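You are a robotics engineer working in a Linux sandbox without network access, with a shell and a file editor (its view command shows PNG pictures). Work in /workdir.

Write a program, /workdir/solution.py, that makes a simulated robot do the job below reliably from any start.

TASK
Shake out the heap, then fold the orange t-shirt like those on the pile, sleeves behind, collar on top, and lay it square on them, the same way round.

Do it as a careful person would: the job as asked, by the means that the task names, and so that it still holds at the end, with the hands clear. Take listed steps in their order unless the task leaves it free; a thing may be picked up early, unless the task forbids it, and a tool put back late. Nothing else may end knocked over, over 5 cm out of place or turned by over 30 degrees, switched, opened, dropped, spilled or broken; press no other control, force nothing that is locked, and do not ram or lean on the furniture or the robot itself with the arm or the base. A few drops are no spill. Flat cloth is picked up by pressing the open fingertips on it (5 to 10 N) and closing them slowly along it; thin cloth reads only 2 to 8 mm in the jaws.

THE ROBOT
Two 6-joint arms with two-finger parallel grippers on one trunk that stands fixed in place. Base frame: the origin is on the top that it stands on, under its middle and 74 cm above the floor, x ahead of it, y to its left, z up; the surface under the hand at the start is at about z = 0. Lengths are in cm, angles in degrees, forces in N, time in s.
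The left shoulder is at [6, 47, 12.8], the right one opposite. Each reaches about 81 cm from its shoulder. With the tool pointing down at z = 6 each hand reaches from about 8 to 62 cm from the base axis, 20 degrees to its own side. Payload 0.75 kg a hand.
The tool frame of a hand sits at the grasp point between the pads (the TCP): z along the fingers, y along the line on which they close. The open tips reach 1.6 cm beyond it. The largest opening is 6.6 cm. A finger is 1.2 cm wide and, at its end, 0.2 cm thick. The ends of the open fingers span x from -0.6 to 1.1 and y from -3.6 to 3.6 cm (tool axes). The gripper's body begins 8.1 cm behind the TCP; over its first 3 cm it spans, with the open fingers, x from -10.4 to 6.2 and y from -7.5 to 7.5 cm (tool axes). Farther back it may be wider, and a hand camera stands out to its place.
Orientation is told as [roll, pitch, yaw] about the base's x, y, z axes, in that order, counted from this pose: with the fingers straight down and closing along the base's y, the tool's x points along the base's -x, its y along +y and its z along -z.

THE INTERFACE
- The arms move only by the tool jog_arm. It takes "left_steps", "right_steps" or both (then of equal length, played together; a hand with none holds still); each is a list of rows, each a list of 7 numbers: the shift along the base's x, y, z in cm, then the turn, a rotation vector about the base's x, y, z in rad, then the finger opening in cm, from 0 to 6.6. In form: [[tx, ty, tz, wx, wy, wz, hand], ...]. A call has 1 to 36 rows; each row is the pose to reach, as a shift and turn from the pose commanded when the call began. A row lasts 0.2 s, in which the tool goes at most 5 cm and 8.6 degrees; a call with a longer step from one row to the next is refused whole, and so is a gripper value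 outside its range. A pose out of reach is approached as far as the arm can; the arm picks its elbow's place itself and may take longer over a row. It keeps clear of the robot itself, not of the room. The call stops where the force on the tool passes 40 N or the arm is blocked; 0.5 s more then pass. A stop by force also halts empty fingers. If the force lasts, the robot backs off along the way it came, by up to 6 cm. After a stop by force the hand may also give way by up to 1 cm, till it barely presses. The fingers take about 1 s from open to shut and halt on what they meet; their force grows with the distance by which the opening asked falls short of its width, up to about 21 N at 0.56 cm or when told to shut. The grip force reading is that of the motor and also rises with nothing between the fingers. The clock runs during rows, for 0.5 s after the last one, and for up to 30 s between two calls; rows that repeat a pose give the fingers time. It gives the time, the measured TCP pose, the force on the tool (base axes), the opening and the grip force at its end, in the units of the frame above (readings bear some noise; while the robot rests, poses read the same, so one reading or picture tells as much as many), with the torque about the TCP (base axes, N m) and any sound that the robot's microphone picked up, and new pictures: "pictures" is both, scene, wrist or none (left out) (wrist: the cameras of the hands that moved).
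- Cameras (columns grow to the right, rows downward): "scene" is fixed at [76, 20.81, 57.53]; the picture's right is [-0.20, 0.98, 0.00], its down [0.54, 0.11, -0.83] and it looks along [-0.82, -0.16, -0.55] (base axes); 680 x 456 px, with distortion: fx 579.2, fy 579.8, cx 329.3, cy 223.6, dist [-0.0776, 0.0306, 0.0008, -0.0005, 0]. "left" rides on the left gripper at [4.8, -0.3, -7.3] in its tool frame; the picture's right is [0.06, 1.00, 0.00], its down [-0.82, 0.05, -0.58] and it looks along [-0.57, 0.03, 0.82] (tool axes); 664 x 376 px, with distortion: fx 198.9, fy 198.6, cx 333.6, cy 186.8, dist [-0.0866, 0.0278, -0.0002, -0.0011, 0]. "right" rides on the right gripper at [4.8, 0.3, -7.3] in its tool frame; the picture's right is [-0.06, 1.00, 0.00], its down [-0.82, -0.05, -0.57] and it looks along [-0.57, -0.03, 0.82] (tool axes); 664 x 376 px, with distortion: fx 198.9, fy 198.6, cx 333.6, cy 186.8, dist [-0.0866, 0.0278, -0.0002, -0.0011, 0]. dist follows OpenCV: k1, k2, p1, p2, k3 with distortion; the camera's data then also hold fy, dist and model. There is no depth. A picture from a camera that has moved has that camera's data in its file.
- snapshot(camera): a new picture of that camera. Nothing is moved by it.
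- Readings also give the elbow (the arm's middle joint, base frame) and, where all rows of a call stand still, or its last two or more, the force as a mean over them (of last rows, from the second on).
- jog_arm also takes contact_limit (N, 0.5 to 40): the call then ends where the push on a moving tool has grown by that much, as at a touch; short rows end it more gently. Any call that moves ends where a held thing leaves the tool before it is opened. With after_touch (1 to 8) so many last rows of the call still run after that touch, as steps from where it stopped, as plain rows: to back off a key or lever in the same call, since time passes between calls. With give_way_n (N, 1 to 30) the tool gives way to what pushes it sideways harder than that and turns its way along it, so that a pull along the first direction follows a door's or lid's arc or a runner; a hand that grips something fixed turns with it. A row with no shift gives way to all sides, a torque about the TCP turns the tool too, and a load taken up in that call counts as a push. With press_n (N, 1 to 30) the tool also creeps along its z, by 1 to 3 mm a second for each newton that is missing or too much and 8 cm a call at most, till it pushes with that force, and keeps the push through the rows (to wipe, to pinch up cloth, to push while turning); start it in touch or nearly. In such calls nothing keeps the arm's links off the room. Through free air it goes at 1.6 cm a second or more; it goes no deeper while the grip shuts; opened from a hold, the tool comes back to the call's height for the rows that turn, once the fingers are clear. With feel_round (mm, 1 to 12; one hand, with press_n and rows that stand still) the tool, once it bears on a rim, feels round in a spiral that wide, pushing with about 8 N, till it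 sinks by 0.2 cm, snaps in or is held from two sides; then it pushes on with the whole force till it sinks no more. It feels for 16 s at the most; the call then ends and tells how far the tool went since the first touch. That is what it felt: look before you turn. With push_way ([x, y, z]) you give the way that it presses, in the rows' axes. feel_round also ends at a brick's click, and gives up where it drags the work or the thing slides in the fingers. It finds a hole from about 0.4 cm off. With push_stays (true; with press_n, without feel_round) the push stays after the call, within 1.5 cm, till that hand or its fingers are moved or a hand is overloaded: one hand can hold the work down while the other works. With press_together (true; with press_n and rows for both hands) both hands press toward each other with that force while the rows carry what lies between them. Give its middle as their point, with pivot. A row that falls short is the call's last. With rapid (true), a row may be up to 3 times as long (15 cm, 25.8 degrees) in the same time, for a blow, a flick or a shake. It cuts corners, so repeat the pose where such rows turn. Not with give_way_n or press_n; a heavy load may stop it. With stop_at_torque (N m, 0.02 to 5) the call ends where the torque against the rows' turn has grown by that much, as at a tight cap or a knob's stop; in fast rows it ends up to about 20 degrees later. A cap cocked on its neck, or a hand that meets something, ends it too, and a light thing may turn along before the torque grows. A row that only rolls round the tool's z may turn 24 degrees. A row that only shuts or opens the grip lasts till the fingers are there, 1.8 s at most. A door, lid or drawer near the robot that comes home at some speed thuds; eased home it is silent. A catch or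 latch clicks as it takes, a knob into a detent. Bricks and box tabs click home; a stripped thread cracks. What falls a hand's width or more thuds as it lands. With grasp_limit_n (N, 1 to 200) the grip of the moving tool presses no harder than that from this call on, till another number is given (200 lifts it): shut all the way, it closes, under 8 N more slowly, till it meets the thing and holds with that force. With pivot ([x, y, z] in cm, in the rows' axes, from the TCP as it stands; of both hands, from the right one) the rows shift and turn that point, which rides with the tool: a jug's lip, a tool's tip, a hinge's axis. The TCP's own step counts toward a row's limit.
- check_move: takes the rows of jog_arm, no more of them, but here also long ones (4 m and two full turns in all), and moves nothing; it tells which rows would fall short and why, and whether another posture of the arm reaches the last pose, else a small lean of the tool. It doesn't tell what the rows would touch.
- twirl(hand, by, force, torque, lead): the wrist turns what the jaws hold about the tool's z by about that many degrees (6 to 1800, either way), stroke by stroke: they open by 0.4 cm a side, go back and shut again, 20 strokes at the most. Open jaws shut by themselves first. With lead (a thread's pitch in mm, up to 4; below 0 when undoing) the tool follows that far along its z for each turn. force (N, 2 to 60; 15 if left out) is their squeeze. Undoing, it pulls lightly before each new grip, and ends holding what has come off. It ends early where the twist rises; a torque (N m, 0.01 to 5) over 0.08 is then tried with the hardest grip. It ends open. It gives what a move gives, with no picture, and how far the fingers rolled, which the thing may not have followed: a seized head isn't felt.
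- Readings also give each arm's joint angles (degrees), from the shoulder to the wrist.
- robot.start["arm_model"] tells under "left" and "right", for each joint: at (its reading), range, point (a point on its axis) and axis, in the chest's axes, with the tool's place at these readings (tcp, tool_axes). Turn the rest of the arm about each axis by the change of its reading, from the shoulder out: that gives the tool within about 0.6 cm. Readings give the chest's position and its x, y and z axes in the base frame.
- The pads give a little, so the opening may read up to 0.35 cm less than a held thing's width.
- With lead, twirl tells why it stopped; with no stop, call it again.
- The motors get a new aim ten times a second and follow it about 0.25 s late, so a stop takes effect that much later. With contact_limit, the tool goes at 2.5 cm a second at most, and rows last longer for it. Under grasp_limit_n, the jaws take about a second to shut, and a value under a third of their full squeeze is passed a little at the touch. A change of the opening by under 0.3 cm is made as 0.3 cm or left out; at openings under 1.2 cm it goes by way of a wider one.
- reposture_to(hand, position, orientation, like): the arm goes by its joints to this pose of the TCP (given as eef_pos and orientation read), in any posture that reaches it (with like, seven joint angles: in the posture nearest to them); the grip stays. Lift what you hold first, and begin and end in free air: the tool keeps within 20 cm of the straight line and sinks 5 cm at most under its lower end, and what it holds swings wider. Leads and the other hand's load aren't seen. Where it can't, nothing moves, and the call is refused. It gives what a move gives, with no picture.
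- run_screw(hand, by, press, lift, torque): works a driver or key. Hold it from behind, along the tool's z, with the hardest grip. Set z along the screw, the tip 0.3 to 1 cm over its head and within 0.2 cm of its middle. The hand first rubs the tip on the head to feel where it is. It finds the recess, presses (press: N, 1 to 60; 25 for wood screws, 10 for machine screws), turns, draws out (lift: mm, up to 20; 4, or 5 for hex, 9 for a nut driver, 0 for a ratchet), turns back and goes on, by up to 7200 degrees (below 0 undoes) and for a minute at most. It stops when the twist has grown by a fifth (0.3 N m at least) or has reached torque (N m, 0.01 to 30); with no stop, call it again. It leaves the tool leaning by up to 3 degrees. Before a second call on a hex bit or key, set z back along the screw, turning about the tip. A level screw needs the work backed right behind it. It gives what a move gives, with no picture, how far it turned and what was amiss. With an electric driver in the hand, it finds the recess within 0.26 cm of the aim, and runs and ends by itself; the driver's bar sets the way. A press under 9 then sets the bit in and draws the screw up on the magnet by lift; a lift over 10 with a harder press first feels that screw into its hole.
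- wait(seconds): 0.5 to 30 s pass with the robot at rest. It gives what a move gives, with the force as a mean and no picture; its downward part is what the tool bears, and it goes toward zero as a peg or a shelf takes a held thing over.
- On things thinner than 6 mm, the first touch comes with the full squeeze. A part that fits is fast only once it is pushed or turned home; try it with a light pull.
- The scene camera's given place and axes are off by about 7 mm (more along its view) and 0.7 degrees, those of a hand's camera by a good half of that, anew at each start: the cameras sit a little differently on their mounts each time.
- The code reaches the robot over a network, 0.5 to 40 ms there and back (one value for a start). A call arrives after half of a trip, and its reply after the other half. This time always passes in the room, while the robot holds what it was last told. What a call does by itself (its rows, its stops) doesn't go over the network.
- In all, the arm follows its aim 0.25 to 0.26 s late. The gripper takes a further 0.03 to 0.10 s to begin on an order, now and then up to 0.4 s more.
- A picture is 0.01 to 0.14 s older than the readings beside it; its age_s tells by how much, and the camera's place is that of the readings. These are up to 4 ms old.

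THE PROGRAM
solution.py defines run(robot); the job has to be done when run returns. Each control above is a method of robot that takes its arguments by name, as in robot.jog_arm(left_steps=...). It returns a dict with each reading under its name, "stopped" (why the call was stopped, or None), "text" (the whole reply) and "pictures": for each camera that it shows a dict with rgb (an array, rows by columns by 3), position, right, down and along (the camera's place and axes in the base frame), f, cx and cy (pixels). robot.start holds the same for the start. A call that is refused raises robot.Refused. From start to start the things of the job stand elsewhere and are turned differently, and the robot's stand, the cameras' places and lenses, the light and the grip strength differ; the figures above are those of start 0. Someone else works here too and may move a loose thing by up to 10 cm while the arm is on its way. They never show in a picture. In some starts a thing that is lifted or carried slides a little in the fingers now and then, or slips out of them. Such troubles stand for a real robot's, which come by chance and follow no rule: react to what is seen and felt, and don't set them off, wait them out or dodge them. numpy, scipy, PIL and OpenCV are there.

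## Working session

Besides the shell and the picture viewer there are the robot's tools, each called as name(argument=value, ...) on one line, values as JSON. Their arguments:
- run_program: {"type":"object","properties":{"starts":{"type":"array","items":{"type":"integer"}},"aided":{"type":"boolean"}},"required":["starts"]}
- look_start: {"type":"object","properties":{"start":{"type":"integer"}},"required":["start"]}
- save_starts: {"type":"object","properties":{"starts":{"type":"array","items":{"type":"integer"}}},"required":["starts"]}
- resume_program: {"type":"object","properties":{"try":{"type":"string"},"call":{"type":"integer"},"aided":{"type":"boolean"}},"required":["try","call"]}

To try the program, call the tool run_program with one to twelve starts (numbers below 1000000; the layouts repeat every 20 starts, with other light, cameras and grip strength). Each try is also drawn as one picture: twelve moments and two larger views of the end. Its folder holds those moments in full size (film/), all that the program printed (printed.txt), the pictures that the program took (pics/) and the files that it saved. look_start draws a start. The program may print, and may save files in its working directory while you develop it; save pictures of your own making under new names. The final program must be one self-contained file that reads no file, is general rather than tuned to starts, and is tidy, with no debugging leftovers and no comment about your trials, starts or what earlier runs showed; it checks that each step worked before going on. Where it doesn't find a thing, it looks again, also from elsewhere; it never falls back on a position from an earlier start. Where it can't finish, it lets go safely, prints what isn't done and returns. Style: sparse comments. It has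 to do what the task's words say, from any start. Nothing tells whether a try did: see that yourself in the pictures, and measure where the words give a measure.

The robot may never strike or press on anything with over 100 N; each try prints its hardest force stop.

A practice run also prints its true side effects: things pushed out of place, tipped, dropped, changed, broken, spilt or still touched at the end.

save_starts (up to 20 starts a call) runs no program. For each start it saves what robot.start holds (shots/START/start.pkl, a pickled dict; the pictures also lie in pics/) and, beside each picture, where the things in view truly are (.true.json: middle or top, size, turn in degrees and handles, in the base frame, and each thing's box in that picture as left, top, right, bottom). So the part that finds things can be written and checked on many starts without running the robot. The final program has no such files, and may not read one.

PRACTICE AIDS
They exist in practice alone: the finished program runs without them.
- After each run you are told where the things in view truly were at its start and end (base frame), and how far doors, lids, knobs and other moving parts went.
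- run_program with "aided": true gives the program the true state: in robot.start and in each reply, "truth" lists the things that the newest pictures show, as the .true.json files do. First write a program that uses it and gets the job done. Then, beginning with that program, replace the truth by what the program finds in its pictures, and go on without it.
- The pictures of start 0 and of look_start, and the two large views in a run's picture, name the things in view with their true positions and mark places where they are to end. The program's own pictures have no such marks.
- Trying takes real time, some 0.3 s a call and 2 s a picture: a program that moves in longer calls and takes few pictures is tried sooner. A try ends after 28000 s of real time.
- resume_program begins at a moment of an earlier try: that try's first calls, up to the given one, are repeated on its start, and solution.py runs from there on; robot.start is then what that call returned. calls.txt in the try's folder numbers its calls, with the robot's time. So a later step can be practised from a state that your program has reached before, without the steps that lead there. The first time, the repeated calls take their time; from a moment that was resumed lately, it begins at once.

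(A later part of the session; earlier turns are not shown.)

```bash
cd /workdir && cat src/c_*.py src/d_*.py
```

```text
# ---------------------------------------------------------------- cameras

TABLE_COLOUR = np.array([181, 162, 111])


def square(n):
    return np.ones((n, n), np.uint8)


def grow(mask, kernel):
    return cv2.dilate(mask.astype(np.uint8), kernel) > 0


def shrink(mask, kernel):
    return cv2.erode(mask.astype(np.uint8), kernel) > 0


def large_parts(mask, least):
    _, labels, stats, _ = cv2.connectedComponentsWithStats(mask.astype(np.uint8))
    return (stats[:, cv2.CC_STAT_AREA] > least)[labels] & mask


def balanced(colour):
    """The picture scaled so that the table round the mat has the same colour for every camera and light."""
    hue, sat, val = cv2.split(cv2.cvtColor(colour, cv2.COLOR_RGB2HSV))
    mat = large_parts((hue > 190) & (hue < 240) & (sat > 0.15) & (val > 55), 1500)
    table = grow(mat, square(25)) & shrink((hue > 28) & (hue < 80) & (sat > 0.12) & (sat < 0.68) & (val > 70), square(3))
    return colour * np.float32(TABLE_COLOUR / np.median(colour[table], 0)) if table.sum() > 200 else colour


class View:
    """A picture with its colour classes and a camera pose that can be corrected."""

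    def __init__(self, picture, arm=None, tool_pose=None):
        self.arm, self.tool_pose = arm, tool_pose
        self.rgb = np.ascontiguousarray(picture['rgb'])
        axes = np.array([picture['right'], picture['down'], picture['along']], float).T
        self.told = np.array(picture['position'], float), Rotation.from_matrix(axes).as_matrix()
        self.correct(np.zeros(6))
        self.K = np.array([[picture['f'], 0, picture['cx']], [0, picture.get('fy', picture['f']), picture['cy']], [0, 0, 1.0]])
        self.dist = np.array(picture.get('dist', [0] * 5), float)
        colour = balanced(cv2.GaussianBlur(self.rgb.astype(np.float32), (0, 0), 0.7))
        hue, sat, val = cv2.split(cv2.cvtColor(colour, cv2.COLOR_RGB2HSV))
        dark = (val < 40) | ((val < 75) & (sat < 0.35))
        blue = (hue > 196) & (hue < 232) & (sat > 0.22) & ~dark
        table = (hue > 34) & (hue < 62) & (sat > 0.22) & (sat < 0.62) & (val > 70)
        self.orange = (hue > 10) & (hue < 32) & (sat > 0.54) & ~dark
        self.white = (sat < 0.3) & (val > 130) & ((hue < 100) | (sat < 0.12))
        grey = dark | (((val < 56) | ((sat < 0.66) & (val < 72)) | ((sat < 0.4) & (val < 125))) & ~blue & ~table)
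        self.clear = ~grow(large_parts(grow(shrink(grey, square(3)), square(3)), 1500), square(13))
        blueness = (colour[..., 2] + 2) / (colour[..., 0] + colour[..., 2] + 4)
        self.rim = self.mat_rim(large_parts(blue, 400), table, self.orange | dark, blueness)

    def expected(self):
        """The camera's pose by the readings and by what is known of its arm's offsets."""
        if not self.arm:
            return self.told
        p, R = self.arm.as_true(*self.tool_pose)
        turn = R @ self.tool_pose[1].T
        return p + turn @ (self.told[0] - self.tool_pose[0]), turn @ self.told[1]

    def correct(self, error, pose=None):
        p, R = pose or self.expected()
        self.p, self.R = p + error[3:], Rotation.from_rotvec(error[:3]).as_matrix() @ R

    def mat_rim(self, mat, table, other, tone):
        """Rays, in the camera's axes, to the border between the mat and the table."""
        near = grow(mat, square(11))
        if (near & table).sum() < 50:
            return np.zeros((0, 3))
        level = (np.median(tone[mat]) + np.median(tone[near & table])) / 2
        inner = (tone > level) & near
        edge = inner & ~shrink(inner, square(3)) & ~grow(other, square(7))
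        edge &= grow(shrink(mat, square(3)), square(7)) & grow(shrink(table, square(3)), square(7))
        v, u = np.nonzero(edge)
        if len(u) < 20:
            return np.zeros((0, 3))
        pick = np.linspace(0, len(u) - 1, min(len(u), 300)).astype(int)
        u, v = u[pick], v[pick]
        slope = np.stack([g[v, u] for g in np.gradient(tone)[::-1]], 1)
        offset = slope * ((level - tone[v, u]) / (norm(slope) ** 2 + 1e-6))[:, None]
        pixels = np.c_[u, v] + np.clip(offset, -1.5, 1.5)
        xy = cv2.undistortPointsIter(pixels.reshape(-1, 1, 2), self.K, self.dist, None, None, (3, 30, 1e-6))
        rays = np.c_[xy.reshape(-1, 2), np.ones(len(u))]
        return rays / norm(rays)[:, None]

    def project(self, points):
        q = (points - self.p) @ self.R
        depth = np.maximum(q[..., 2], 1e-3)
        x, y = q[..., 0] / depth, q[..., 1] / depth
        r2 = np.minimum(x * x + y * y, 25)
        k1, k2, p1, p2, k3 = self.dist
        radial = 1 + r2 * (k1 + r2 * (k2 + r2 * k3))
        u = self.K[0, 0] * (x * radial + 2 * p1 * x * y + p2 * (r2 + 2 * x * x)) + self.K[0, 2]
        v = self.K[1, 1] * (y * radial + p1 * (r2 + 2 * y * y) + 2 * p2 * x * y) + self.K[1, 2]
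        return np.clip(u, -1e4, 1e4).astype(np.float32), np.clip(v, -1e4, 1e4).astype(np.float32)


def rim_error(view, mat):
    """Angle from each rim ray to the nearest side of the mat (x, y, heading, length, width)."""
    corners = np.c_[rectangle(mat, *mat[3:]), np.zeros(4)] - view.p
    normals = np.cross(np.roll(corners, -1, 0), corners)
    return (view.rim @ view.R.T @ (normals / norm(normals)[:, None]).T).min(1)


def calibrate(views, mat=None, doubt=0.8):
    """Corrects the cameras' poses by the mat's rim; a mat that isn't given is found as well."""
    known = mat is not None
    if not known:
        rim = []
        for view in views:
            rays = view.rim @ view.R.T
            rays = rays[rays[:, 2] < -0.4]
            rim.append((view.p - rays * (view.p[2] / rays[:, 2:]))[:, :2])
        rim = np.concatenate(rim)
        if len(rim) < 200:
            raise Trouble('the mat is not in view')
        low, high = np.percentile(rim, [4, 96], 0)
        mat = np.r_[(low + high) / 2, 0, high - low]
    doubts = [np.repeat([np.radians(doubt if view.arm else 0.5), 0.5], 3) for view in views]
    prior = np.r_[np.full(5, 1e10 if known else 1e-2), np.concatenate(doubts) ** -2.0]
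    poses = {view: view.expected() for view in views}
    first = np.r_[mat, np.zeros(6 * len(views))]
    x = first.copy()

    def error(view, y):
        view.correct(y[5:], poses[view])
        return rim_error(view, y[:5])

    for scale in [0.06] * 4 + [0.02] * 4 + [0.006] * 3 + [0.002] * 3:
        H, g = np.diag(prior), prior * (x - first)
        for i, view in enumerate(views):
            k = np.r_[0:5, 5 + 6 * i:11 + 6 * i]
            r = error(view, x[k])
            J = np.array([error(view, x[k] + d) - r for d in np.eye(11) * 1e-5]).T * 1e5
            weight = 0.2 / min(scale, 0.006) ** 2 / (1 + (r / scale) ** 2) ** 2
            H[np.ix_(k, k)] += J.T @ (J * weight[:, None])
            g[k] += J.T @ (weight * r)
        x -= np.linalg.solve(H, g)
    for view, found in zip(views, x[5:].reshape(-1, 6)):
        view.correct(found)
    return x[:5]


def fit_offsets(arm, views):
    """Gives an arm the joint offsets that best explain the corrected poses of its camera."""
    def misfit(offsets):
        arm.offsets = offsets
        poses = [(view, *view.expected()) for view in views if view.arm is arm]
        errors = [np.r_[(p - view.p) / 0.3, np.degrees(turn_between(R, view.R)) / 0.4] for view, p, R in poses]
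        return np.concatenate(errors + [offsets / [1.2, 0.7, 0.7, 5, 3, 3]])

    arm.offsets = least_squares(misfit, arm.offsets + 0.1).x


# ---------------------------------------------------------------- the table from above

CELL = 0.2
GX, GY = np.meshgrid(np.arange(72, -2, -CELL), np.arange(62, -44, -CELL), indexing='ij')
Block = namedtuple('Block', 'pose length width height')


def to_xy(cells):
    return np.array([GX[0, 0], GY[0, 0]]) - np.asarray(cells, float)[..., ::-1] * CELL


def to_cells(xy):
    return ((np.array([GX[0, 0], GY[0, 0]]) - xy) / CELL)[..., ::-1]


def disc(radius):
    n = 2 * round(radius / CELL) + 1
    return cv2.getStructuringElement(cv2.MORPH_ELLIPSE, (n, n))


def filled(polygon):
    mask = np.zeros(GX.shape, np.uint8)
    cv2.fillPoly(mask, [np.round(to_cells(polygon) * 8).astype(np.int32)], 1, shift=3)
    return mask > 0


def area(mask):
    return mask.sum() * CELL ** 2


def points(mask):
    return np.c_[GX[mask], GY[mask]]


def outline(mask, gap=0.5):
    """Counter-clockwise points round the largest part of a mask."""
    contour = max(cv2.findContours(mask.astype(np.uint8), cv2.RETR_EXTERNAL, cv2.CHAIN_APPROX_NONE)[0], key=len)
    xy = to_xy(contour[:, 0])
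    return resample(np.mean([np.roll(xy, k, 0) for k in range(-2, 3)], 0), gap)


def parts(mask):
    """The larger parts of a mask with their holes filled, largest first."""
    contours = cv2.findContours(mask.astype(np.uint8), cv2.RETR_EXTERNAL, cv2.CHAIN_APPROX_NONE)[0]
    found = [filled(to_xy(c[:, 0])) for c in contours if cv2.contourArea(c) * CELL ** 2 > 50]
    return sorted(found, key=area, reverse=True)


def warp(view, z):
    layers = np.dstack([view.orange, view.white, view.clear]).astype(np.float32)
    return cv2.remap(layers, *view.project(np.dstack([GX, GY, np.full_like(GX, z)])), cv2.INTER_LINEAR)


def hidden_by(view, pile, z):
    foot = rectangle(pile.pose, pile.length + 2.5, pile.width + 3)
    top = view.p[:2] + (foot - view.p[:2]) * (view.p[2] - z) / (view.p[2] - pile.height)
    return filled(cv2.convexHull(np.r_[foot, top].astype(np.float32))[:, 0])


def from_above(views, z, pile=None):
    """The orange things on the plane z and the white print, from the steepest views."""
    total, shares = np.zeros(GX.shape), np.zeros(GX.shape + (2,))
    for view in views:
        layers = warp(view, z)
        seen = layers[..., 2] > 0.99
        if pile:
            seen &= ~hidden_by(view, pile, z)
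        height = view.p[2] - z
        steep = height ** 2 / (height ** 2 + (GX - view.p[0]) ** 2 + (GY - view.p[1]) ** 2)
        inside = cv2.distanceTransform(seen.astype(np.uint8), cv2.DIST_L2, 3)
        weight = np.minimum(inside / 10, 1) * steep ** 6 / height ** 2
        total += weight
        shares += layers[..., :2] * weight[..., None]
    orange, white = np.moveaxis(shares, 2, 0) / np.maximum(total, 1e-15)
    cloth = grow(shrink(orange > 0.5, disc(0.3)), disc(0.3))
    cloth |= (orange + white > 0.5) & shrink(grow(cloth, disc(4)), disc(4))
    cloth = shrink(grow(cloth, disc(0.3)), disc(0.3))
    return parts(cloth), white > 0.4


def block_round(mask, angle, height):
    """The least rectangle round a mask, headed as near to the given angle as can be."""
    centre, sides, found = cv2.minAreaRect(outline(mask).astype(np.float32))
    turned = angle + wrap(found - angle, 90)
    length, width = sides if abs(wrap(turned - found, 180)) < 45 else sides[::-1]
    return Block(np.r_[centre, wrap(turned)], length, width, height)


def fill_of(mask, block):
    return area(mask) / (block.length * block.width)


def pile_in(views, height, angle=None):
    """The pile, if in view: the orange rectangle with a print on it, headed about angle, else away from the print."""
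    things, white = from_above(views, height)
    found = []
    for thing in things:
        for core in parts(shrink(thing, disc(4))):
            top = thing & grow(core, disc(5.5))
            mark = white & shrink(top, disc(0.6))
            if area(mark) > 8 and area(top) < 680:
                away = heading(points(top).mean(0) - points(mark).mean(0))
                block = block_round(top, away if angle is None else angle, height)
                found.append((fill_of(top, block), block))
    fill, pile = max(found, key=lambda f: f[0], default=(0, None))
    return pile if fill > 0.78 else None


def print_height(views, pile):
    """The height at which two views see the pile's print at the same place."""
    top = filled(rectangle(pile.pose, pile.length - 3, pile.width - 5))
    marks = [(warp(view, pile.height)[..., 1] > 0.4) & top for view in views]
    if min(map(area, marks)) < 8:
        return pile.height
    spots = [points(mark).mean(0) for mark in marks]
    slopes = [(view.p[:2] - spot) / (view.p[2] - pile.height) for view, spot in zip(views, spots)]
    d = slopes[0] - slopes[1]
    return pile.height + np.clip((spots[1] - spots[0]) @ d / (d @ d), -3, 3)


def print_on(views, block):
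    """The points of the print on top of a block, in its axes."""
    top = filled(rectangle(block.pose, block.length - 3, block.width - 3))
    return within(block.pose, points(from_above(views, block.height)[1] & top))


def collar_offset(mark, model, length):
    """How far a shirt's collar lies from that of a model shirt, as told by the shift and turn of their prints."""
    tree, centred = cKDTree(model - model.mean(0)), mark - mark.mean(0)
    turn = min(np.arange(-30, 31, 1.5), key=lambda a: tree.query(within(np.array([0, 0, a]), centred))[0].mean())
    return mark.mean(0) - model.mean(0) + (length / 2 - model[:, 0].mean()) * (unit(turn) - [1, 0])

# ---------------------------------------------------------------- the shirt's shape

# Neck, collar, shoulder, cuff (two corners), armpit and hem, as (toward the collar, across).
HALF_PATTERN = np.array([[21, 0], [21.8, 4.7], [16.3, 12.5], [10.5, 23], [3.8, 18.3], [4.8, 14.8], [-21.8, 14.8]])
# What must be covered before folding: the sleeves' ends and the hem's corners may be turned in.
HALF_CORE = np.array([[19, 0], [20, 4.7], [15.2, 11.5], [11, 14.5], [4, 13], [-16, 13], [-19.5, 9]])
PATTERN, CORE = (np.r_[half, half[:0:-1] * [1, -1]] for half in (HALF_PATTERN, HALF_CORE))


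def match_pattern(mask):
    """The pose in which the flat shirt's outline best fits round the mask, and how well (1: wholly)."""
    coarse = cv2.resize(mask.astype(np.float32), None, fx=0.25, fy=0.25, interpolation=cv2.INTER_AREA)
    cell, r = 4 * CELL, 40
    best = (-np.inf, None)
    for angle in range(0, 360, 4):
        shape = np.zeros((2 * r + 1, 2 * r + 1), np.uint8)
        corners = r - place(np.array([0, 0, angle]), PATTERN)[:, ::-1] / cell
        cv2.fillPoly(shape, [np.round(corners * 8).astype(np.int32)], 255, cv2.LINE_AA, 3)
        shape = shape.astype(np.float32) / 255
        soft = cv2.GaussianBlur(shape, (0, 0), 1.5)
        edges = -cv2.Laplacian(soft, cv2.CV_32F)
        kernel = edges / (edges * shape).sum() + np.minimum(2 * soft, 1) * cell ** 2 / 500
        scores = cv2.filter2D(coarse, -1, kernel, borderType=cv2.BORDER_CONSTANT) - area(mask) / 500
        _, score, _, where = cv2.minMaxLoc(scores)
        if score > best[0]:
            best = score, np.r_[to_xy(np.array(where) * 4 + 1.5), angle]
    score, pose = best
    model = resample(PATTERN, 0.25)
    normals = (np.roll(model, -1, 0) - np.roll(model, 1, 0))[:, ::-1] * [1, -1]
    normals /= norm(normals)[:, None]
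    tree, seen = cKDTree(model), outline(mask, 1.0)
    for _ in range(6):
        q = within(pose, seen)
        distance, i = tree.query(q)
        n, weight = normals[i], 1 / (1 + (distance / 1.5) ** 2) ** 2
        J = np.c_[n, q[:, 0] * n[:, 1] - q[:, 1] * n[:, 0]]
        e = np.linalg.solve(J.T @ (J * weight[:, None]) + np.diag([0.5, 0.5, 50]), J.T @ (weight * ((q - model[i]) * n).sum(1)))
        pose = np.r_[place(pose, e[:2]), wrap(pose[2] + np.degrees(e[2]))]
    return pose, score


Tip = namedtuple('Tip', 'point inward angle')


def tips(mask):
    """The corners of a mask's outline, and plain points of its edges between them."""
    o = outline(mask)
    before, after = np.roll(o, 8, 0) - o, np.roll(o, -8, 0) - o
    angle = (heading(before.T) - heading(after.T)) % 360
    found, free = [], angle < 200
    for i in np.argsort(angle):
        if free[i]:
            found.append(Tip(o[i], unit(heading(after[i]) + angle[i] / 2), angle[i]))
            free[(i + np.arange(-9, 10)) % len(o)] = False
    return found


def flaws(mask, pose):
    """The area that the flat shirt would cover and doesn't (the collar's counts more), and the area beyond it."""
    bare = within(pose, points(filled(place(pose, CORE)) & ~mask))
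    missing = np.where((bare[:, 0] > 10) & (np.abs(bare[:, 1]) < 8), 4, 1).sum() * CELL ** 2
    return missing, area(mask & ~grow(filled(place(pose, PATTERN)), disc(2.5)))


def sleeve(mask, pose, side):
    """Where the cloth that stands out beside the chest lies along the shirt, cell by cell."""
    along, across = within(pose, points(mask)).T
    return along[(side * across > 15.3) & (along > 0)]


def hems(mask, pose, score):
    """The corners of straight edges as long as the hem that have square sides or lie where the pattern's hem does."""
    found, rim = [tip for tip in tips(mask) if tip.angle < 130], outline(mask)
    corners = place(pose, HALF_PATTERN[-1] * [[1, 1], [1, -1]])
    for a, b in permutations(found, 2):
        length, middle = norm(b.point - a.point), (a.point + b.point) / 2
        along, across = within(np.r_[middle, heading(b.point - a.point) + 90], rim).T
        edge, sides = (np.abs(across) < length / 2 - 4) & (along < 12), (along > 4) & (along < 17)
        if 24 < length < 32.5 and edge.any() and sides.any() and along.min() > -2.5 and np.abs(along[edge]).max() < 3.2:
            squared = length > 25 and np.abs(np.abs(across[sides]) - length / 2 - 0.7).max() < 2.7
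            if score < 0.45 or within(pose, middle)[0] < -13:
                if squared or (score > 0.45 and norm(corners - [a.point, b.point]).max() < 5.5):
                    yield a, b


def extent(mask, pose, axis, where):
    """The least and the greatest reach of a mask along one axis of a pose, at a place on the other axis."""
    q = within(pose, points(mask))
    line = q[np.abs(q[:, 1 - axis] - where) < 0.8, axis]
    if not len(line):
        raise Trouble('the shirt does not lie as it should')
    return np.percentile(line, [0.5, 99.5])
```

```bash
cd /workdir && cat src/e_*.py src/f_*.py
```

```text
# ---------------------------------------------------------------- looking and handling

STANCE_ANGLES = np.array([(yaw, lean) for yaw in range(-180, 180, 6) for lean in (-24, -12, 0, 8, 16, 24, 30, 36, 42, 48)])
STANCES = np.array([tool(*angles) for angles in STANCE_ANGLES])
Touch = namedtuple('Touch', 'point rotation cost')
Sight = namedtuple('Sight', 'mask face_up')


class Workplace:
    """Where the mat, the pile and the shirt are."""

    def __init__(self, robot):
        self.arms = Arms(robot)
        self.mat = self.pile = self.home = None
        self.lane = self.skew = 0.0

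    def look(self, spots, inward=0, lean=0):
        ways = {h: [Way(spot, tool(-inward * SIDE[h], lean), 6.6)] for h, spot in spots.items()}
        pictures = self.arms.move(ways, pictures='wrist')['pictures']
        return [View(pictures[h], self.arms.arm[h], self.arms.read(h)) for h in spots]

    def look_over_mat(self):
        stops = [{'left': (25, self.lane + 14, 32), 'right': (18, self.lane - 14, 31)},
                 {'left': (41, self.lane + 14, 24), 'right': (46, self.lane - 14, 24)}]
        return [view for stop in stops[::1 if self.arms.position('left')[0] < 33 else -1] for view in self.look(stop)]

    def find_places(self):
        views = [View(self.arms.robot.snapshot(camera='scene')['pictures']['scene'])] + self.look_over_mat()
        views += self.look({h: (35, 14 * SIDE[h], 24) for h in HANDS}, 90, 30)
        for doubt in (4, 1, 0.6, 0.6):
            self.mat = calibrate(views, doubt=doubt)
            for arm in self.arms.arm.values():
                fit_offsets(arm, views)
        above = self.find_pile()
        aside = self.look({'left': at(self.pile.pose[:2] - [7, 16], 30)})
        calibrate(aside, self.mat)
        self.pile = pile_in(above, print_height(above + aside, self.pile)) or self.pile

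    def look_at(self, spot):
        views = self.look({'left': at(np.subtract(spot, [7, 0]), 37)})
        calibrate(views, self.mat)
        return views

    def find_pile(self):
        """Looks for the pile till it lies right under the camera; gives that view."""
        elsewhere = [(30, 34), (32, 18), (30, 46), (40, 32), (22, 28)]
        spot = self.pile.pose[:2] if self.pile else elsewhere.pop(0)
        for _ in range(9):
            views = self.look_at(spot)
            pile = pile_in(views, self.pile.height, self.pile.pose[2]) if self.pile else pile_in(views, 4.0)
            if pile and norm(pile.pose[:2] - spot) < 4.5:
                self.pile = self.pile._replace(pose=pile.pose) if self.pile else pile
                return views
            if not pile and not elsewhere:
                break
            spot = pile.pose[:2] if pile else elsewhere.pop(0)
        raise Trouble('the pile is not in view')

    def survey(self, z=0.6):
        views = self.look_over_mat()
        calibrate(views, self.mat)
        things, white = from_above(views, z, self.pile)
        beside_pile = filled(rectangle(self.pile.pose, self.pile.length + 4.5, self.pile.width + 5))
        if any(area(thing & beside_pile) > 8 for thing in things) or len(things) > 1:
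            with suppress(Trouble):
                self.find_pile()
                things, white = from_above(views, z, self.pile)
        if not things:
            raise Lost('the shirt is not in view')
        return Sight(things[0], area(white & shrink(things[0], disc(1))) > 6)


class Hands(Workplace):
    """Ways to handle cloth."""

    def parked(self, hand):
        return [Way(at(self.arms.position(hand), max(self.arms.position(hand)[2], 16))),
                Way((28, self.lane + 36 * SIDE[hand], 28), tool(-20 * SIDE[hand]))]

    def stance(self, hand, xy, yaw, partner=None, period=360, strict=1.0):
        """The best way to set a hand's tips on the cloth at xy, facing about yaw; None if there is none."""
        arm, spot = self.arms.arm[hand], at(xy, 0.3)
        partner = None if partner is None else at(partner, 0)
        good = arm.can_take(spot + UP, STANCES, 1, partner) & arm.can_take(spot + 7 * UP, STANCES, 0.3, partner)
        body = spot + (GRIPPER_BODY - [0, 0, 1.6]) @ STANCES.transpose(0, 2, 1)
        across = within(self.mat, body[..., :2])[..., 1]
        beside = ((across < -self.mat[4] / 2 - 2) & (body[..., 2] < 9.5)) | ((across > self.mat[4] / 2 - 1) & (body[..., 2] < 6.5))
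        good &= ~beside.any(1)
        cost = strict * np.abs(wrap(STANCE_ANGLES[:, 0] - yaw, period)) + 0.6 * np.abs(STANCE_ANGLES[:, 1])
        cost += 0.1 * np.abs(wrap(STANCE_ANGLES[:, 0] - azimuth(hand, xy)))
        best = np.where(good, cost, np.inf).argmin()
        return Touch(np.array(xy, float), STANCES[best], cost[best]) if good[best] else None

    def facing(self, p, q, strict=1.0):
        """Touches for both hands at two points, facing each other; None if they can't be had."""
        options = []
        for left, right in ((p, q), (q, p)):
            if left[1] > right[1] - 3:
                pair = {'left': self.stance('left', left, heading(right - left), right, strict=strict),
                        'right': self.stance('right', right, heading(left - right), left, strict=strict)}
                if all(pair.values()):
                    options.append(pair)
        return min(options, key=lambda pair: sum(t.cost for t in pair.values()), default=None)

    def set_down(self, touches, opening, height=0.6):
        if not touches or not all(touches.values()):
            raise Trouble('the shirt is out of reach')
        ways, goals = {h: self.parked(h) for h in HANDS}, {}
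        for h, t in touches.items():
            goals[h] = Way(at(t.point, height) - 1.6 * t.rotation[:, 2], t.rotation)
            ways[h] = [Way(at(self.arms.position(h), max(self.arms.position(h)[2], 12))),
                       Way(goals[h].position + 10 * UP, t.rotation, opening), Way(goals[h].position + 3 * UP)]
        self.arms.move(ways)
        self.arms.move({h: [goal] for h, goal in goals.items()}, step=2.5)

    def pinch(self, choices, opening=4.5, height=0.6):
        """Gathers the cloth between the fingertips, at one choice of touches after another; gives the places held."""
        for touches, push in zip(choices, (5, 7, 8)):
            self.set_down(touches, opening, height)
            for _ in range(3):
                with suppress(Slip):  # cloth that gathers in the closing jaws can pass for a slip
                    self.arms.move({h: [Way(rows=3), Way(opening=0, rows=5), Way()] for h in touches},
                                   press_n=push, grasp_limit_n=6)
                    break
            with suppress(Slip):
                self.arms.shift({h: 3 * UP for h in touches}, step=1.6)
            if all(map(self.holds, touches)):
                return {h: touch.point for h, touch in touches.items()}
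            self.arms.move({h: [Way(at(self.arms.position(h), height + 2)), Way(opening=opening)] for h in touches})
        raise Slip('the jaws catch no cloth')

    def holds(self, hand):
        return self.arms.opening[hand] < 1 and self.arms.width(hand) > 0.07

    def check_grip(self, hands):
        if not all(map(self.holds, hands)):
            raise Slip('the shirt slipped out of the jaws')

    def let_go(self, wipes):
        """Opens the jaws, wipes the cloth off them the given way and rises."""
        ways = {}
        for h, wipe in wipes.items():
            p, share = self.arms.position(h), 1.5 / max(norm(wipe), 1.5)
            # The hand gives way as it opens, so that the rear finger does not shove the cloth into a wave.
            ways[h] = [Way(p + at(share * wipe, 0.3), opening=3, rows=3), Way(p + at(wipe, 0.8), rows=4), Way(p + at(wipe, 12))]
        self.arms.move(ways)

    def carry_over(self, goals, wipe):
        """Takes what the hands hold over an arc to these points and leaves it there."""
        ways, wipes = {}, {}
        for h, goal in goals.items():
            p = self.arms.position(h)
            d, angles = goal - p, np.linspace(0, np.pi, 11)[1:]
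            ways[h] = [Way(p + d * (1 - np.cos(t)) / 2 + UP * 0.4 * norm(d) * np.sin(t)) for t in angles]
            wipes[h] = wipe * unit(heading(d))
        self.arms.move(ways)
        self.check_grip(goals)
        self.let_go(wipes)

    def shake(self, hands):
        ways = {h: [Way(self.arms.position(h) - depth * UP) for depth in (10, 10, 0, 0) * 2] for h in hands}
        self.arms.move(ways, step=14, rapid=True)
        self.check_grip(hands)

    def abreast(self, half, stops, line=None, **options):
        """Both hands, this far to either side of a line (else the lane), go through stops of (along, z, lean)."""
        line = np.array([0, self.lane, 0]) if line is None else line
        self.arms.move({h: [Way(at(place(line, [a, half * SIDE[h]]), z), tool(line[2] - 86 * SIDE[h], lean))
                            for a, z, lean in stops] for h in HANDS}, **options)

    def span(self):
        return norm(self.arms.position('left') - self.arms.position('right'))

    def stretch(self):
        """Draws the hands apart till the cloth between them is taut."""
        for turn in range(8):
            hand, before = HANDS[turn % 2], self.span()
            self.arms.move({hand: [Way(rows=8)]}, press_n=2, push_way=[0, SIDE[hand], 0])
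            if self.span() < before + 1.8 or self.span() > 44:
                break

    def shake_out(self, hand, choices, height=0.6):
        """Lifts the shirt by one point, shakes it and draws it out along the mat's diagonal."""
        self.pinch([{hand: touch} for touch in choices], height=height)
        side = SIDE[hand]
        top, far = (34, self.lane + 14 * side, 52), (58, self.lane + 14 * side, 45)
        near = (17, side * max(side * self.lane - 12, -12), 3.5)
        self.arms.move({hand: [Way(self.arms.position(hand) + 20 * UP), Way(top, tool(azimuth(hand, top), 60))]})
        self.shake([hand])
        self.arms.move({hand: [Way(far), Way(rows=2), Way(near, tool(-100 * side, 28))]})
        self.let_go({hand: np.zeros(2)})
        return np.array([near[:2], near[:2]])

    def hoist(self, half):
        self.abreast(half, [(30, 46, 55)])
        self.check_grip(HANDS)

    def draw_down(self, half, outward):
        """Draws the hanging shirt down along the lane; gives the sign of the way it went."""
        start, end, top = (62, 20, 38) if half > 16.2 else (8.5, 54.5, 43) if outward else (62, 14, 43)
        reach, way = LONGEST - np.clip(13.5 - half, 0, 3), np.sign(end - start)
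        start = min(start, 6 + np.sqrt(reach ** 2 - (47 + abs(self.lane) - half) ** 2 - (44 - SHOULDER['left'][2]) ** 2))
        stops = [(30, 50, 55), (start + 7 * way, 49, 55)] + [(start, 45.5, 55)] * 3
        self.abreast(half, stops + [(start, top, 50), (end - 5 * way, 4.5, 16), (end, 2.4, 16)])
        return way

    def spread(self, choices, outward, wipe):
        """Lifts the shirt by two points, draws it taut, shakes it and lays it along the lane, to the robot or outward."""
        self.pinch(choices)
        half = self.span() / 2 - 0.3
        self.arms.shift({h: 9 * UP for h in HANDS})
        self.hoist(half)
        self.stretch()
        half = self.span() / 2 - 0.3
        self.hoist(half)
        self.shake(HANDS)
        way = self.draw_down(half, outward)
        held = np.array([self.arms.position(h)[:2] for h in HANDS])
        self.let_go({h: np.array([wipe * way, 0.8 * SIDE[h]]) for h in HANDS})
        return held

    def put_down(self):
        """Leaves whatever the hands hold on the mat, and raises them."""
        for _ in range(3):
            holding = [h for h in HANDS if self.holds(h)]
            with suppress(Trouble):
                if holding:
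                    self.arms.move({h: [Way(at(self.arms.position(h), 34))] for h in HANDS})
                    self.abreast(np.clip(self.span() / 2, 7, 12), [(44, 30, 40), (24, 5, 28)],
                                 np.array([0, self.lane - 4 * SIDE[holding[0]] * (len(holding) == 1) - 2, 0]))
                self.arms.move({h: [Way(opening=4), Way(at(self.arms.position(h), 24))] for h in HANDS})
                return
        for h in HANDS:
            self.arms.reposture(h, (30, self.lane + 20 * SIDE[h], 24))

    def push_pile(self, goal):
        """One push toward a pose, with the left hand's open fingers against a side of the pile."""
        pose = self.pile.pose
        self.home = pose if self.home is None else self.home
        d, turn = goal[:2] - pose[:2], wrap(goal[2] - pose[2])
        side = np.sign(d @ unit(pose[2] + 90))
        inward, pushes = pose[2] + 90 * side, np.ceil(norm(d) / 13)
        aside = np.clip(wrap(heading(d) - inward) - turn / 2, -25, 25)
        slant = np.clip(aside, -10, 10)
        run = np.clip(d @ unit(inward + turn / 2 + aside) / pushes, 1.5, 13)
        steer = np.clip(turn / 2 + 2 * (aside - slant) if pushes > 1 else turn + aside - slant, -1.6 * run, 1.6 * run)
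        contact = np.array([-self.pile.width / 2 - 1, np.clip(-0.1 * slant - 2.2 * steer / run, -5, 5) - 0.7 * side])
        before, after = np.r_[pose[:2], inward], np.r_[pose[:2] + run * unit(inward + steer / 2 + slant), inward + steer]
        yaw, lean, start = pose[2] - 90 - self.skew, -9 * side, place(before, contact - [3.5, 0])
        with suppress(Trouble):
            self.arms.move({'right': self.parked('right'),
                            'left': [Way(at(start, 16), tool(yaw, lean), 6.6), Way(at(start, 3))]})
            self.arms.move({'left': [Way(at(place(before, contact), 2.9)),
                                     Way(at(place(after, contact), 2.9), tool(yaw + steer, lean))]}, step=1.2)
            self.pile = self.pile._replace(pose=np.r_[after[:2], pose[2] + steer])
        back, meant = self.arms.position('left') - at(2.5 * unit(inward + steer), 0), self.pile.pose[2]
        self.arms.move({'left': [Way(back), Way(at(back, 18))]})
        self.find_pile()
        self.skew = np.clip(self.skew + 0.6 * wrap(self.pile.pose[2] - meant), -8, 8)

    def slide_pile(self, goal, retreat, near_enough=None):
        """Pushes the pile to a pose; where it arrives askew, it takes a new run from the side of retreat."""
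        for _ in range(10):
            along, across = np.abs(within(goal, self.pile.pose[:2]))
            turn = abs(wrap(goal[2] - self.pile.pose[2]))
            if near_enough(self.pile.pose) if near_enough else across < 1.8 and along < 2.8 and turn < 13:
                return
            self.push_pile(goal if across > 1.5 else np.r_[place(goal, [0, 11 * retreat]), goal[2]])
        raise Trouble('the pile could not be slid into place')

    def make_room(self):
        """Chooses the lane on which the shirt is worked, and slides the pile off it if need be."""
        edge = lambda: rectangle(*self.pile[:3])[:, 1].min()
        lack = self.mat[1] - 3.5 + 23 - edge()
        if lack > 4:
            with suppress(Trouble):
                self.find_pile()
                self.slide_pile(self.pile.pose + [0, lack + 2, 0], 1)
        self.lane = np.clip(min(0, edge() - 24.5), self.mat[1] - 3.5, self.mat[1] + 3.5)

# ---------------------------------------------------------------- opening the shirt out

def distance_to_segment(xy, ends):
    d = ends[1] - ends[0]
    share = np.clip((xy - ends[0]) @ d / (d @ d + 1e-9), 0, 1)
    return norm(xy - ends[0] - share * d)


def tip_near(found, xy):
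    return min(found, key=lambda tip: norm(tip.point - xy) + tip.angle / 25)


class Opener(Hands):
    """Takes the shirt up by ever better points, at last by its sleeves and its hem, till it lies flat, face down."""

    def __init__(self, robot):
        super().__init__(robot)
        self.taken = []
        self.chance = np.random.default_rng(0)

    def free_tips(self, mask):
        room = np.array([self.pile.length, self.pile.width]) / 2 + 3.5
        return [tip for tip in tips(mask) if (np.abs(within(self.pile.pose, tip.point)) > room).any()]

    def whim(self):
        """Varies the choice of holds more and more, so that no poor hold is taken for ever."""
        return self.chance.normal() * np.clip(len(self.taken) - 3, 0, 8) / 8

    def take_tip(self, mask, held):
        """Shakes the shirt out by the sharpest tip that lies far from where it was last held."""
        def worth(tip):
            return (0 if held is None else distance_to_segment(tip.point, held)) - tip.angle / 5 + 4 * self.whim()

        for tip in sorted(self.free_tips(mask), key=worth, reverse=True):
            choices = {h: [self.stance(h, tip.point + inset * tip.inward, heading(tip.inward), period=180, strict=0.3)
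                           for inset in (1.8, 3.2)] for h in HANDS}
            able = [h for h in HANDS if choices[h][0]]
            if able:
                hand = min(able, key=lambda h: choices[h][0].cost + norm(tip.point - SHOULDER[h][:2]))
                self.taken.append('tip')
                return self.shake_out(hand, choices[hand])
        raise Lost('no tip of the shirt is within reach')

    def pairs(self, sight, pose, score, held):
        """Kinds of hold with their two tips, the most promising first."""
        found, size = self.free_tips(sight.mask), area(sight.mask)
        if self.taken[-2:] != ['hem'] * 2 or (sight.face_up and score > 0.6):
            for a, b in hems(sight.mask, pose, score):
                yield 'hem', a, b
            if found and held is not None and self.taken[-1] == 'hem' and size > 950:
                yield 'hem', *(tip_near(found, xy) for xy in held)
        sharp = [tip for tip in found if tip.angle < 150]
        if sharp and self.taken[-2:] != ['sleeves'] * 2 and self.taken[-1] != 'tip' and score > 0.32 and size > 600:
            cuffs = place(pose, [[9, 22], [9, -22]])
            a, b = (tip_near(sharp, cuff) for cuff in cuffs)
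            off, length = norm(cuffs - [a.point, b.point]).max(), norm(a.point - b.point)
            if (off < 6 and length > 34) or (score > 0.45 and off < 10 and length > 31):
                yield 'sleeves', a, b
        if found and held is not None and self.taken[-4:] != ['far'] * 4 and (size > 480 or self.taken[-1] == 'tip'):
            ends = [tip_near(found, xy) for xy in held]
            found.sort(key=lambda tip: tip.angle / 12 - distance_to_segment(tip.point, held) + 3 * self.whim())
            for far in found[:3]:
                for end in sorted(ends, key=lambda tip: norm(tip.point - far.point)):
                    if norm(end.point - far.point) > 21:
                        yield 'far', far, end

    def open_further(self, sight, pose, score, held):
        """Takes the shirt up and lays it down once more; gives the points at which it was let go."""
        for kind, a, b in self.pairs(sight, pose, score, held) if self.taken else ():
            insets, strict = ((2.2, 3.4), 1.0) if kind == 'hem' else ((1.8, 3.2), 0.5)
            choices = [self.facing(a.point + inset * a.inward, b.point + inset * b.inward, strict) for inset in insets]
            if choices[0]:
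                self.taken.append(kind)
                left, right = (choices[0][h].point for h in HANDS)
                lies_beyond = (points(sight.mask).mean(0) - right) @ unit(heading(left - right) - 90) > 0
                turn_over = sight.face_up or kind == 'hem'  # a hem that is drawn back the way it came rolls under
                return self.spread(choices, lies_beyond == turn_over, 4.5 if kind == 'hem' else 2.5)
        return self.take_tip(sight.mask, held)

    def open_out(self):
        held = None
        while self.arms.reading['t'] < GIVE_UP:
            self.make_room()
            sight = self.survey()
            pose, score = match_pattern(sight.mask)
            missing, extra = flaws(sight.mask, pose)
            placed = abs(wrap(pose[2], 180)) < 20 and abs(pose[0] - 35) < 7 and abs(pose[1] - self.lane) < 6
            slack = 5 * min(self.taken.count('hem'), 5)
            flat = missing < 32 + slack and extra < 15 and area(sight.mask) > 1240 - 2 * slack
            sleeves_out = min(len(sleeve(sight.mask, pose, side)) for side in (1, -1)) * CELL ** 2 > 14.5 - slack / 4
            if self.taken and placed and flat and sleeves_out and not sight.face_up:
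                return sight.mask, pose
            held = self.open_further(sight, pose, score, held)
        raise Trouble('the shirt could not be spread out flat')
```

```bash
cd /workdir && cat src/g_*.py; cat tools/judge.py; cat tools/build.sh; cat runs/063.truth
```

```text
# ---------------------------------------------------------------- folding and stacking

PRINT_BIAS = np.array([1.7, -0.4])  # the print on a soft fold lies higher than the plane on which it is measured
SHEAR_ALLOWANCE = np.array([0, 0.6])  # the upper leaf runs ahead when the packet is slid to the right


class Folder(Opener):
    """Folds the face-down shirt into a packet of the pile's size. Poses are headed toward the collar."""

    def fold_edge(self, mask, pose, side, along, crease, inset, height=4.0, onward=0.0):
        """Takes the shirt's edge at one place over a crease that lies this far from its middle line."""
        edge = extent(mask, pose, 1, along)[(side + 1) // 2]
        hand = 'left' if side * unit(pose[2])[0] > 0 else 'right'
        spots = place(pose, [along, edge - side * inset] + np.array([[0, 0], [0.5, -1.2 * side], [2.5, -1.4 * side]]))
        held = self.pinch([{hand: self.stance(hand, spot, pose[2], period=180)} for spot in spots], opening=4)
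        along, across = within(pose, held[hand])
        self.carry_over({hand: at(place(pose, [along + onward, 2 * side * crease - across]), height)}, 3.2)

    def next_fold(self, mask, pose, hem_slack):
        """What to fold in next: the hem's corners, the sleeves, then whatever still sticks out."""
        half = self.pile.width / 2
        along, across = within(pose, points(mask)).T
        for side in (1, -1):
            outside = along[side * across > half + 3.5]
            if (np.abs(outside + 16) < 0.6).any():
                if abs(pose[2]) < 90:
                    return side, -16, half + 0.2, 1.0
                return side, np.clip(outside.min() + 2, -20, -16), half + 0.1, 1.0, 3.2, 1.0
        for side in (1, -1):
            if (side * across[np.abs(along - 8) < 0.6] > half + 4.5).any():
                cuff = sleeve(mask, pose, side)
                return side, cuff.mean() - 1.5 if len(cuff) > 150 else 8, half + 1.0, 1.5, 4.6, 1.5
        excess = np.abs(across) - half - np.where(along < -14, hem_slack, 2.4)
        far = excess.argmax()
        side = int(np.sign(across[far]))
        if excess[far] > 0:
            near = (side * (across[far] - across) < 1) & (np.abs(along - along[far]) < 8)
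            return side, max(np.median(along[near]), along.min() + 1.5), half, 1.0

    def fold_sides(self, mask, pose):
        for count in range(11):
            fold = self.next_fold(mask, pose, 1.5 if count < 7 else 2.4)
            if not fold:
                return mask
            with suppress(Slip):
                self.fold_edge(mask, pose, *fold)
            mask = self.survey(1.0).mask
        raise Trouble('the sides do not stay folded')

    def take_end(self, pose, spots, opening=4, height=0.6):
        """Pinches the end that lies away from the collar with both hands, farther in if need be."""
        inward = np.array([[1, 0.8], [1, -0.8]])
        choices = [self.facing(*place(pose, spots + deeper * inward)) for deeper in (0, 0.8, 1.6, 2.4)]
        return self.pinch([touches for touches in choices if touches], opening, height)

    def fold_in_half(self, mask, angle):
        strip = block_round(mask, angle, 0)
        if not (38 < strip.length < 47 and abs(strip.width - self.pile.width - 0.7) < 3.2):
            raise Trouble('the sides are not folded neatly')
        crease = strip.length / 2 - self.pile.length - (1.7 if abs(angle) < 90 else 2.8)
        edges = extent(mask, strip.pose, 1, 4 - strip.length / 2)
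        across = edges.mean() + np.array([-1, 1]) * max(np.ptp(edges) / 2 - 2, 5.8)
        goals = {}
        for h, spot in self.take_end(strip.pose, [[extent(mask, strip.pose, 0, b)[0] + 1.6, b] for b in across]).items():
            along, b = within(strip.pose, spot)
            goals[h] = at(place(strip.pose, [2 * crease - along, b - edges.mean()]) + SHEAR_ALLOWANCE, 4.8)
        self.carry_over(goals, 7)
        return self.find_packet(angle)

    def find_packet(self, angle):
        mask = self.survey(1.5).mask
        packet = block_round(mask, angle, 3.0)
        if max(abs(np.subtract(packet[1:3], self.pile[1:3]) - 1.1)) > 2.7 or fill_of(mask, packet) < 0.8:
            raise Trouble('the shirt is not folded neatly')
        return packet, mask

    def slide_packet(self, packet, goal):
        """Both hands press on the packet and move it toward a pose, by a quarter turn at most."""
        d = goal[:2] - packet.pose[:2]
        turn = np.clip(wrap(goal[2] - packet.pose[2]), -90, 90) if norm(d) < 9 else 0.0
        if abs(turn) < 25:
            d[1] += np.clip(2 * d[1], -2.3, 2.3)  # the leaves shear before they slide
        stops = []
        for share in np.linspace(0, 1, int(max(abs(turn) / 10, norm(d) / 1.5)) + 2):
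            angle = turn * (share - 0.5)
            stops.append({h: Touch(packet.pose[:2] + d * share + SIDE[h] * (7 + share * abs(turn) / 150) * unit(90 + angle),
                                   tool(0.7 * angle - 90 * SIDE[h], 28), 0) for h in HANDS})
        self.set_down(stops[0], 4, packet.height - 0.8)
        self.arms.move({h: [Way(rows=4)] + [Way(self.arms.position(h) + at(stop[h].point - stops[0][h].point, 0), stop[h].rotation)
                                            for stop in stops[1:]] for h in HANDS}, press_n=3)
        self.arms.shift({h: 10 * UP for h in HANDS})
        return self.find_packet(packet.pose[2] + turn)

    def ready_packet(self, packet, mask):
        """Brings the packet clear of the pile's way, with its crease at the far end."""
        goal = np.array([31, max(-10, self.mat[1] - 8.5), 180])
        for _ in range(7):
            d = packet.pose[:2] - goal[:2]
            if abs(d[0]) < 8 and max(-4, self.mat[1] - 11 - goal[1]) < d[1] < 2.5 and abs(wrap(packet.pose[2] - 180)) < 24:
                return packet, mask
            packet, mask = self.slide_packet(packet, goal)
        raise Trouble('the folded shirt could not be turned')

    def lay_on_pile(self, packet, mask):
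        """Lifts the packet by the ends of its crease and lays it on the pile with the collar's leaf up."""
        across = np.array([-1, 1]) * max(packet.width / 2 - 2.5, 6.6)
        edge = np.array([extent(mask, packet.pose, 0, b)[0] for b in across])
        spots = np.c_[0.7 * edge + 0.3 * edge.mean() + 1.3, across]
        middle = np.mean(list(self.take_end(packet.pose, spots, 5, packet.height - 1).values()), 0)
        half, top = self.span() / 2 + 1.0, self.pile.height + 0.5
        hang = top + packet.length - 1.3
        self.abreast(half, [(-1, 9, 30), (-7, 19, 32), (-10, hang + 5, 35)],
                     np.r_[middle, wrap(packet.pose[2], 180)], step=3.5)
        self.check_grip(HANDS)
        line, end = np.r_[place(self.pile.pose, [0, -0.4]), self.pile.pose[2]], 3.4 - packet.length / 2
        self.abreast(half, [(15, hang + 4.5, 40)] * 3, line, step=3)
        # A call for each stop: every call makes up for what the hands have fallen behind.
        for stop in ((15, hang + 2.5, 40), (14.5, hang + 0.5, 40), (13, hang - 3.5, 40), (end + 14, top + 13, 35),
                     (end + 5, top + 6.5, 30), (end + 1, top + 3.8, 30), (end, top + 2.8, 30)):
            self.check_grip(HANDS)
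            self.abreast(half, [stop], line, step=2.5)
        self.let_go({h: place(np.array([0, 0, line[2]]), [-3.5, SIDE[h]]) for h in HANDS})

    def misfit(self, model):
        """How far the shirt stands out over the pile, how far its collar is off, and how the stack looks."""
        self.arms.move({h: self.parked(h)[:1 if h == 'left' else 2] for h in HANDS})
        views, height = self.look_at(self.pile.pose[:2]), self.pile.height + 2
        seen, mark = pile_in(views, height, self.pile.pose[2]), print_on(views, self.pile._replace(height=height))
        if seen and len(mark) > 0.5 * len(model):
            foot = filled(rectangle(*self.pile[:3]))
            q = within(self.pile.pose, outline(max(from_above(views, height)[0], key=lambda thing: area(thing & foot))))
            return (np.abs(q) - np.array(self.pile[1:3]) / 2).max(), collar_offset(mark, model, self.pile.length) - PRINT_BIAS, seen
        raise Trouble('the shirt lies untidily on the pile')

    def straighten(self, off):
        """Draws the collar's end of the stacked shirt back to the middle, by its leading shoulder."""
        side, pose = -np.sign(off), self.pile.pose
        touch = self.stance('left', place(pose, [7.5, 0.75 * off + 5.5 * side]), pose[2] - 90)
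        self.set_down({'left': touch}, 0, self.pile.height + 2.5)
        goal = self.arms.position('left') + at(side * (min(0.7 * abs(off), 3.5) + 1) * unit(pose[2] + 90), 0)
        self.arms.move({'left': [Way(rows=6), Way(goal, rows=5), Way(rows=2)]}, press_n=2)
        self.arms.shift({'left': 10 * UP})

    def take_off_pile(self):
        spots = place(self.pile.pose, [[-6, -3], [-2, 0], [4, 3]])
        self.shake_out('left', [self.stance('left', spot, -90, period=180, strict=0.3) for spot in spots], self.pile.height + 1.5)

    def stack(self, packet, mask):
        """Slides the pile to where both hands reach it and lays the packet on it."""
        self.arms.move({'right': self.parked('right')})
        model = print_on(self.find_pile(), self.pile)
        angle = np.clip(self.pile.pose[2], -15, -7)
        room = rectangle(np.array([0, 0, angle]), *self.pile[1:3])[:, 1].max() + 3.2
        self.slide_pile(np.array([29.5 - 0.17 * angle, GY[mask].max() + room, angle]), 1)
        self.lay_on_pile(packet, mask)
        overhang, collar, seen = self.misfit(model)
        late = self.arms.reading['t'] > LAST_START / 1.5
        for _ in range(3):
            if 1.5 < abs(collar[1]) < (7 if late else 4.5):
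                self.straighten(collar[1])
                overhang, collar, seen = self.misfit(model)
        size = np.abs(np.subtract(seen[1:3], self.pile[1:3]) - 0.5).max()
        if max(overhang, size) > (2.8 if late else 2.55) or np.abs(collar).max() > 2.4:
            raise Trouble('the shirt does not lie square on the pile')
        self.adopt(seen)

    def adopt(self, stack):
        """From here on the pile is known by the look of the shirt on top of it."""
        if self.home is not None:
            self.home = np.r_[place(self.home, within(self.pile.pose, stack.pose[:2])), self.home[2]]
        self.pile = stack

    def fold(self):
        try:
            mask, pose = self.open_out()
        except Lost:
            self.take_off_pile()
            mask, pose = self.open_out()
        strip = self.fold_sides(mask, pose)
        self.stack(*self.ready_packet(*self.fold_in_half(strip, pose[2])))

    def put_pile_back(self):
        """Slides the pile home, with a gap left to the foot of the left arm."""
        def gap(pose):
            return norm(resample(rectangle(pose, *self.pile[1:3]), 0.5) - foot).min()

        def at_home(pose):
            return norm(pose[:2] - self.home[:2]) < 3.3 and abs(wrap(pose[2] - self.home[2])) < 17 and gap(pose) > 11

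        foot = SHOULDER['left'][:2]
        if self.home is not None:
            aside = np.clip(12.5 - gap(self.home), 0, 2.2) * unit(heading(self.home[:2] - foot))
            self.find_pile()
            self.slide_pile(self.home + [*aside, 0], -1, at_home)
        self.arms.move({h: self.parked(h) for h in HANDS})

    def attempt(self, step, tries):
        """Tries a step till it works; gives what went wrong last if it never does."""
        for _ in range(tries):
            try:
                return step()
            except Trouble as trouble:
                problem = trouble
                self.put_down()
            if self.arms.reading['t'] > LAST_START and step == self.fold:
                break
        return problem

    def work(self):
        problem = self.attempt(self.find_places, 3) or self.attempt(self.fold, 20)
        if problem:
            print(f'Not done: the shirt is not folded and laid square on the pile ({problem}).')
        problem = self.attempt(self.put_pile_back, 3)
        if problem:
            print(f'Not done: the pile is not back in its place ({problem}).')


def run(robot):
    Folder(robot).work()
# usage: judge.py RUN  (true pile poses are read from runs/RUN.truth: start x y turned  neck_x neck_y)
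import sys,glob,json
sys.path[:0]=['/workdir/tools']
from mont import mont
exec(open('/workdir/solution.py').read())
src=open('/workdir/src/y_dev.py').read(); exec(src[src.index('def mosaic'):src.index('_from_above =')])
np.set_printoptions(precision=1,suppress=True,linewidth=200)
MOUNT={'left':([4.8,-.3,-7.3],[[.06,1,0],[-.82,.05,-.58],[-.57,.03,.82]]),'right':([4.8,.3,-7.3],[[-.06,1,0],[-.82,-.05,-.57],[-.57,-.03,.82]])}
def load(f,arms):
    J=json.load(open(f[:-3]+'json')); J['rgb']=cv2.imread(f)[...,::-1]; h=f[:-4].split('_')[-1]
    if h=='scene': return View(J)
    p,A=MOUNT[h]; R=Rotation.from_matrix(np.array([J['right'],J['down'],J['along']]).T).as_matrix()@Rotation.from_matrix(np.array(A).T).as_matrix().T
    return View(J,arms[h],(np.array(J['position'])-R@p,R))
def setup(d):
    fs=sorted(glob.glob(d+'/pics/*.png'),key=lambda f:(int(f.split('/')[-1].split('_')[0]),f))[3:]
    arms={h:Arm(h) for h in HANDS}; views=[load(f,arms) for f in fs[:7]]
    for doubt in (4,1,.6,.6):
        mat=calibrate(views,doubt=doubt)
        for a in arms.values(): fit_offsets(a,views)
    return fs,arms,mat
if __name__=='__main__':
  ims=[];raw=[];n=[]
  for l in open('runs/%s.truth'%sys.argv[1]):
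    k,*T=l.split(); T=np.array(T,float); P=np.r_[T[:2],T[2]+90]; d='runs/%s_start%s'%(sys.argv[1],k)
    fs,arms,mat=setup(d)
    v=[load(fs[7],arms)]; calibrate(v,mat)
    v=[load(fs[-1],arms)]; calibrate(v,mat); z=5.7
    m=max(from_above(v,z)[0],key=lambda t:area(t&filled(rectangle(P,22,18))))
    b=block_round(m,P[2],0); q=within(b.pose,outline(m,.25)); out=[]
    for ax,s in ((1,1),(1,-1),(0,1),(0,-1)):
        e=s*q[(s*q[:,ax]>0)&(np.abs(q[:,1-ax])<(8.5,10)[ax]),ax]; out.append(e.max()-np.median(e))
    q=within(P,outline(m,.25)); edges=np.r_[q[:,1].max(),-q[:,1].min(),q[:,0].max(),-q[:,0].min()]-[9.45,9.45,11.45,11.45]
    print(k.rjust(4),'size-pile',np.array(b[1:3])-[22.9,18.9],'edges l r far near',edges,'stick',np.array(out),'turn %.0f fill %.2f'%(b.pose[2]-P[2],fill_of(m,b)),'true neck',within(P,T[3:5]))
    A=cv2.getAffineTransform(np.float32(to_cells(place(P,np.array([[17,15],[17,-15],[-17,15]])))),np.float32([[0,0],[300,0],[0,340]]))
    o=cv2.warpAffine(mosaic(v,z),A,(300,340),flags=cv2.INTER_CUBIC); cv2.rectangle(o,(150-94,170-114),(150+94,170+114),(255,255,255),1)
    ims.append(o); n.append(k)
  mont(ims,6,'v/b.png',1,n)
#!/bin/bash
cd /workdir; cat src/[a-x]_*.py > solution.py; [ -n "$1" ] && cat src/y_dev.py src/$1.py >> solution.py; python3 -c "import ast;ast.parse(open('solution.py').read())"
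83 31.8 32.9 -95 43.4 32.2
85 31.2 44.5 -79 42.8 46.3
87 26.9 31.7 -75 36.7 34.5
91 30.5 34.5 -82 42.3 36.4
92 30.5 26.6 -66 41.2 32.3
93 33.1 44.7 -109 43.9 42.6
96 30.5 28.7 -81 41.5 30.1
97 30.5 33.6 -66 41.7 38.1
98 32.8 27.9 -93 44.7 27.9
100 33.6 34.1 -88 44.5 35.4
106 30.6 38.6 -83 42.3 39.9
108 33.8 24.7 -80 44.3 25.8
```

```bash
cd /workdir && ls runs/063_start87 && cat runs/063_start87/printed.txt && wc -l runs/063_start87/calls.txt && sed -n '95,150p' runs/063_start87/calls.txt | cut -c1-260
```

```text
calls.txt
film
film.png
pics
printed.txt
solution.py
Not done: the pile is not back in its place (the pile could not be slid into place).
380 runs/063_start87/calls.txt
95 250.8 s jog_arm
96 254.7 s jog_arm
97 256.8 s jog_arm
98 261.0 s jog_arm
99 262.1 s jog_arm
100 265.6 s jog_arm
101 266.8 s jog_arm
102 269.7 s jog_arm
103 271.7 s jog_arm
104 276.2 s jog_arm
105 277.1 s jog_arm
106 280.4 s jog_arm
107 281.5 s jog_arm
108 286.0 s jog_arm
109 288.1 s jog_arm
110 292.7 s jog_arm
111 293.6 s jog_arm
112 297.1 s jog_arm
113 298.3 s jog_arm
114 302.8 s jog_arm
115 304.9 s jog_arm
116 307.3 s jog_arm
117 309.4 s jog_arm
118 312.9 s jog_arm
119 316.2 s jog_arm
120 317.7 s jog_arm
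121 320.6 s jog_arm
122 324.0 s jog_arm
123 327.2 s jog_arm
124 328.7 s jog_arm
125 331.8 s jog_arm
126 336.1 s jog_arm
127 337.2 s jog_arm
128 342.3 s jog_arm
129 346.2 s jog_arm
130 347.1 s jog_arm
131 349.9 s jog_arm
132 353.0 s jog_arm
133 354.1 s jog_arm
134 355.2 s jog_arm
135 356.2 s jog_arm
136 357.5 s jog_arm
137 359.0 s jog_arm
138 360.1 s jog_arm
139 360.8 s jog_arm
140 363.8 s jog_arm
141 366.7 s jog_arm
142 369.6 s jog_arm
143 370.5 s jog_arm
144 374.2 s jog_arm
145 377.2 s jog_arm
146 378.8 s jog_arm
147 381.7 s jog_arm
148 385.1 s jog_arm
149 387.9 s jog_arm
150 389.4 s jog_arm
```

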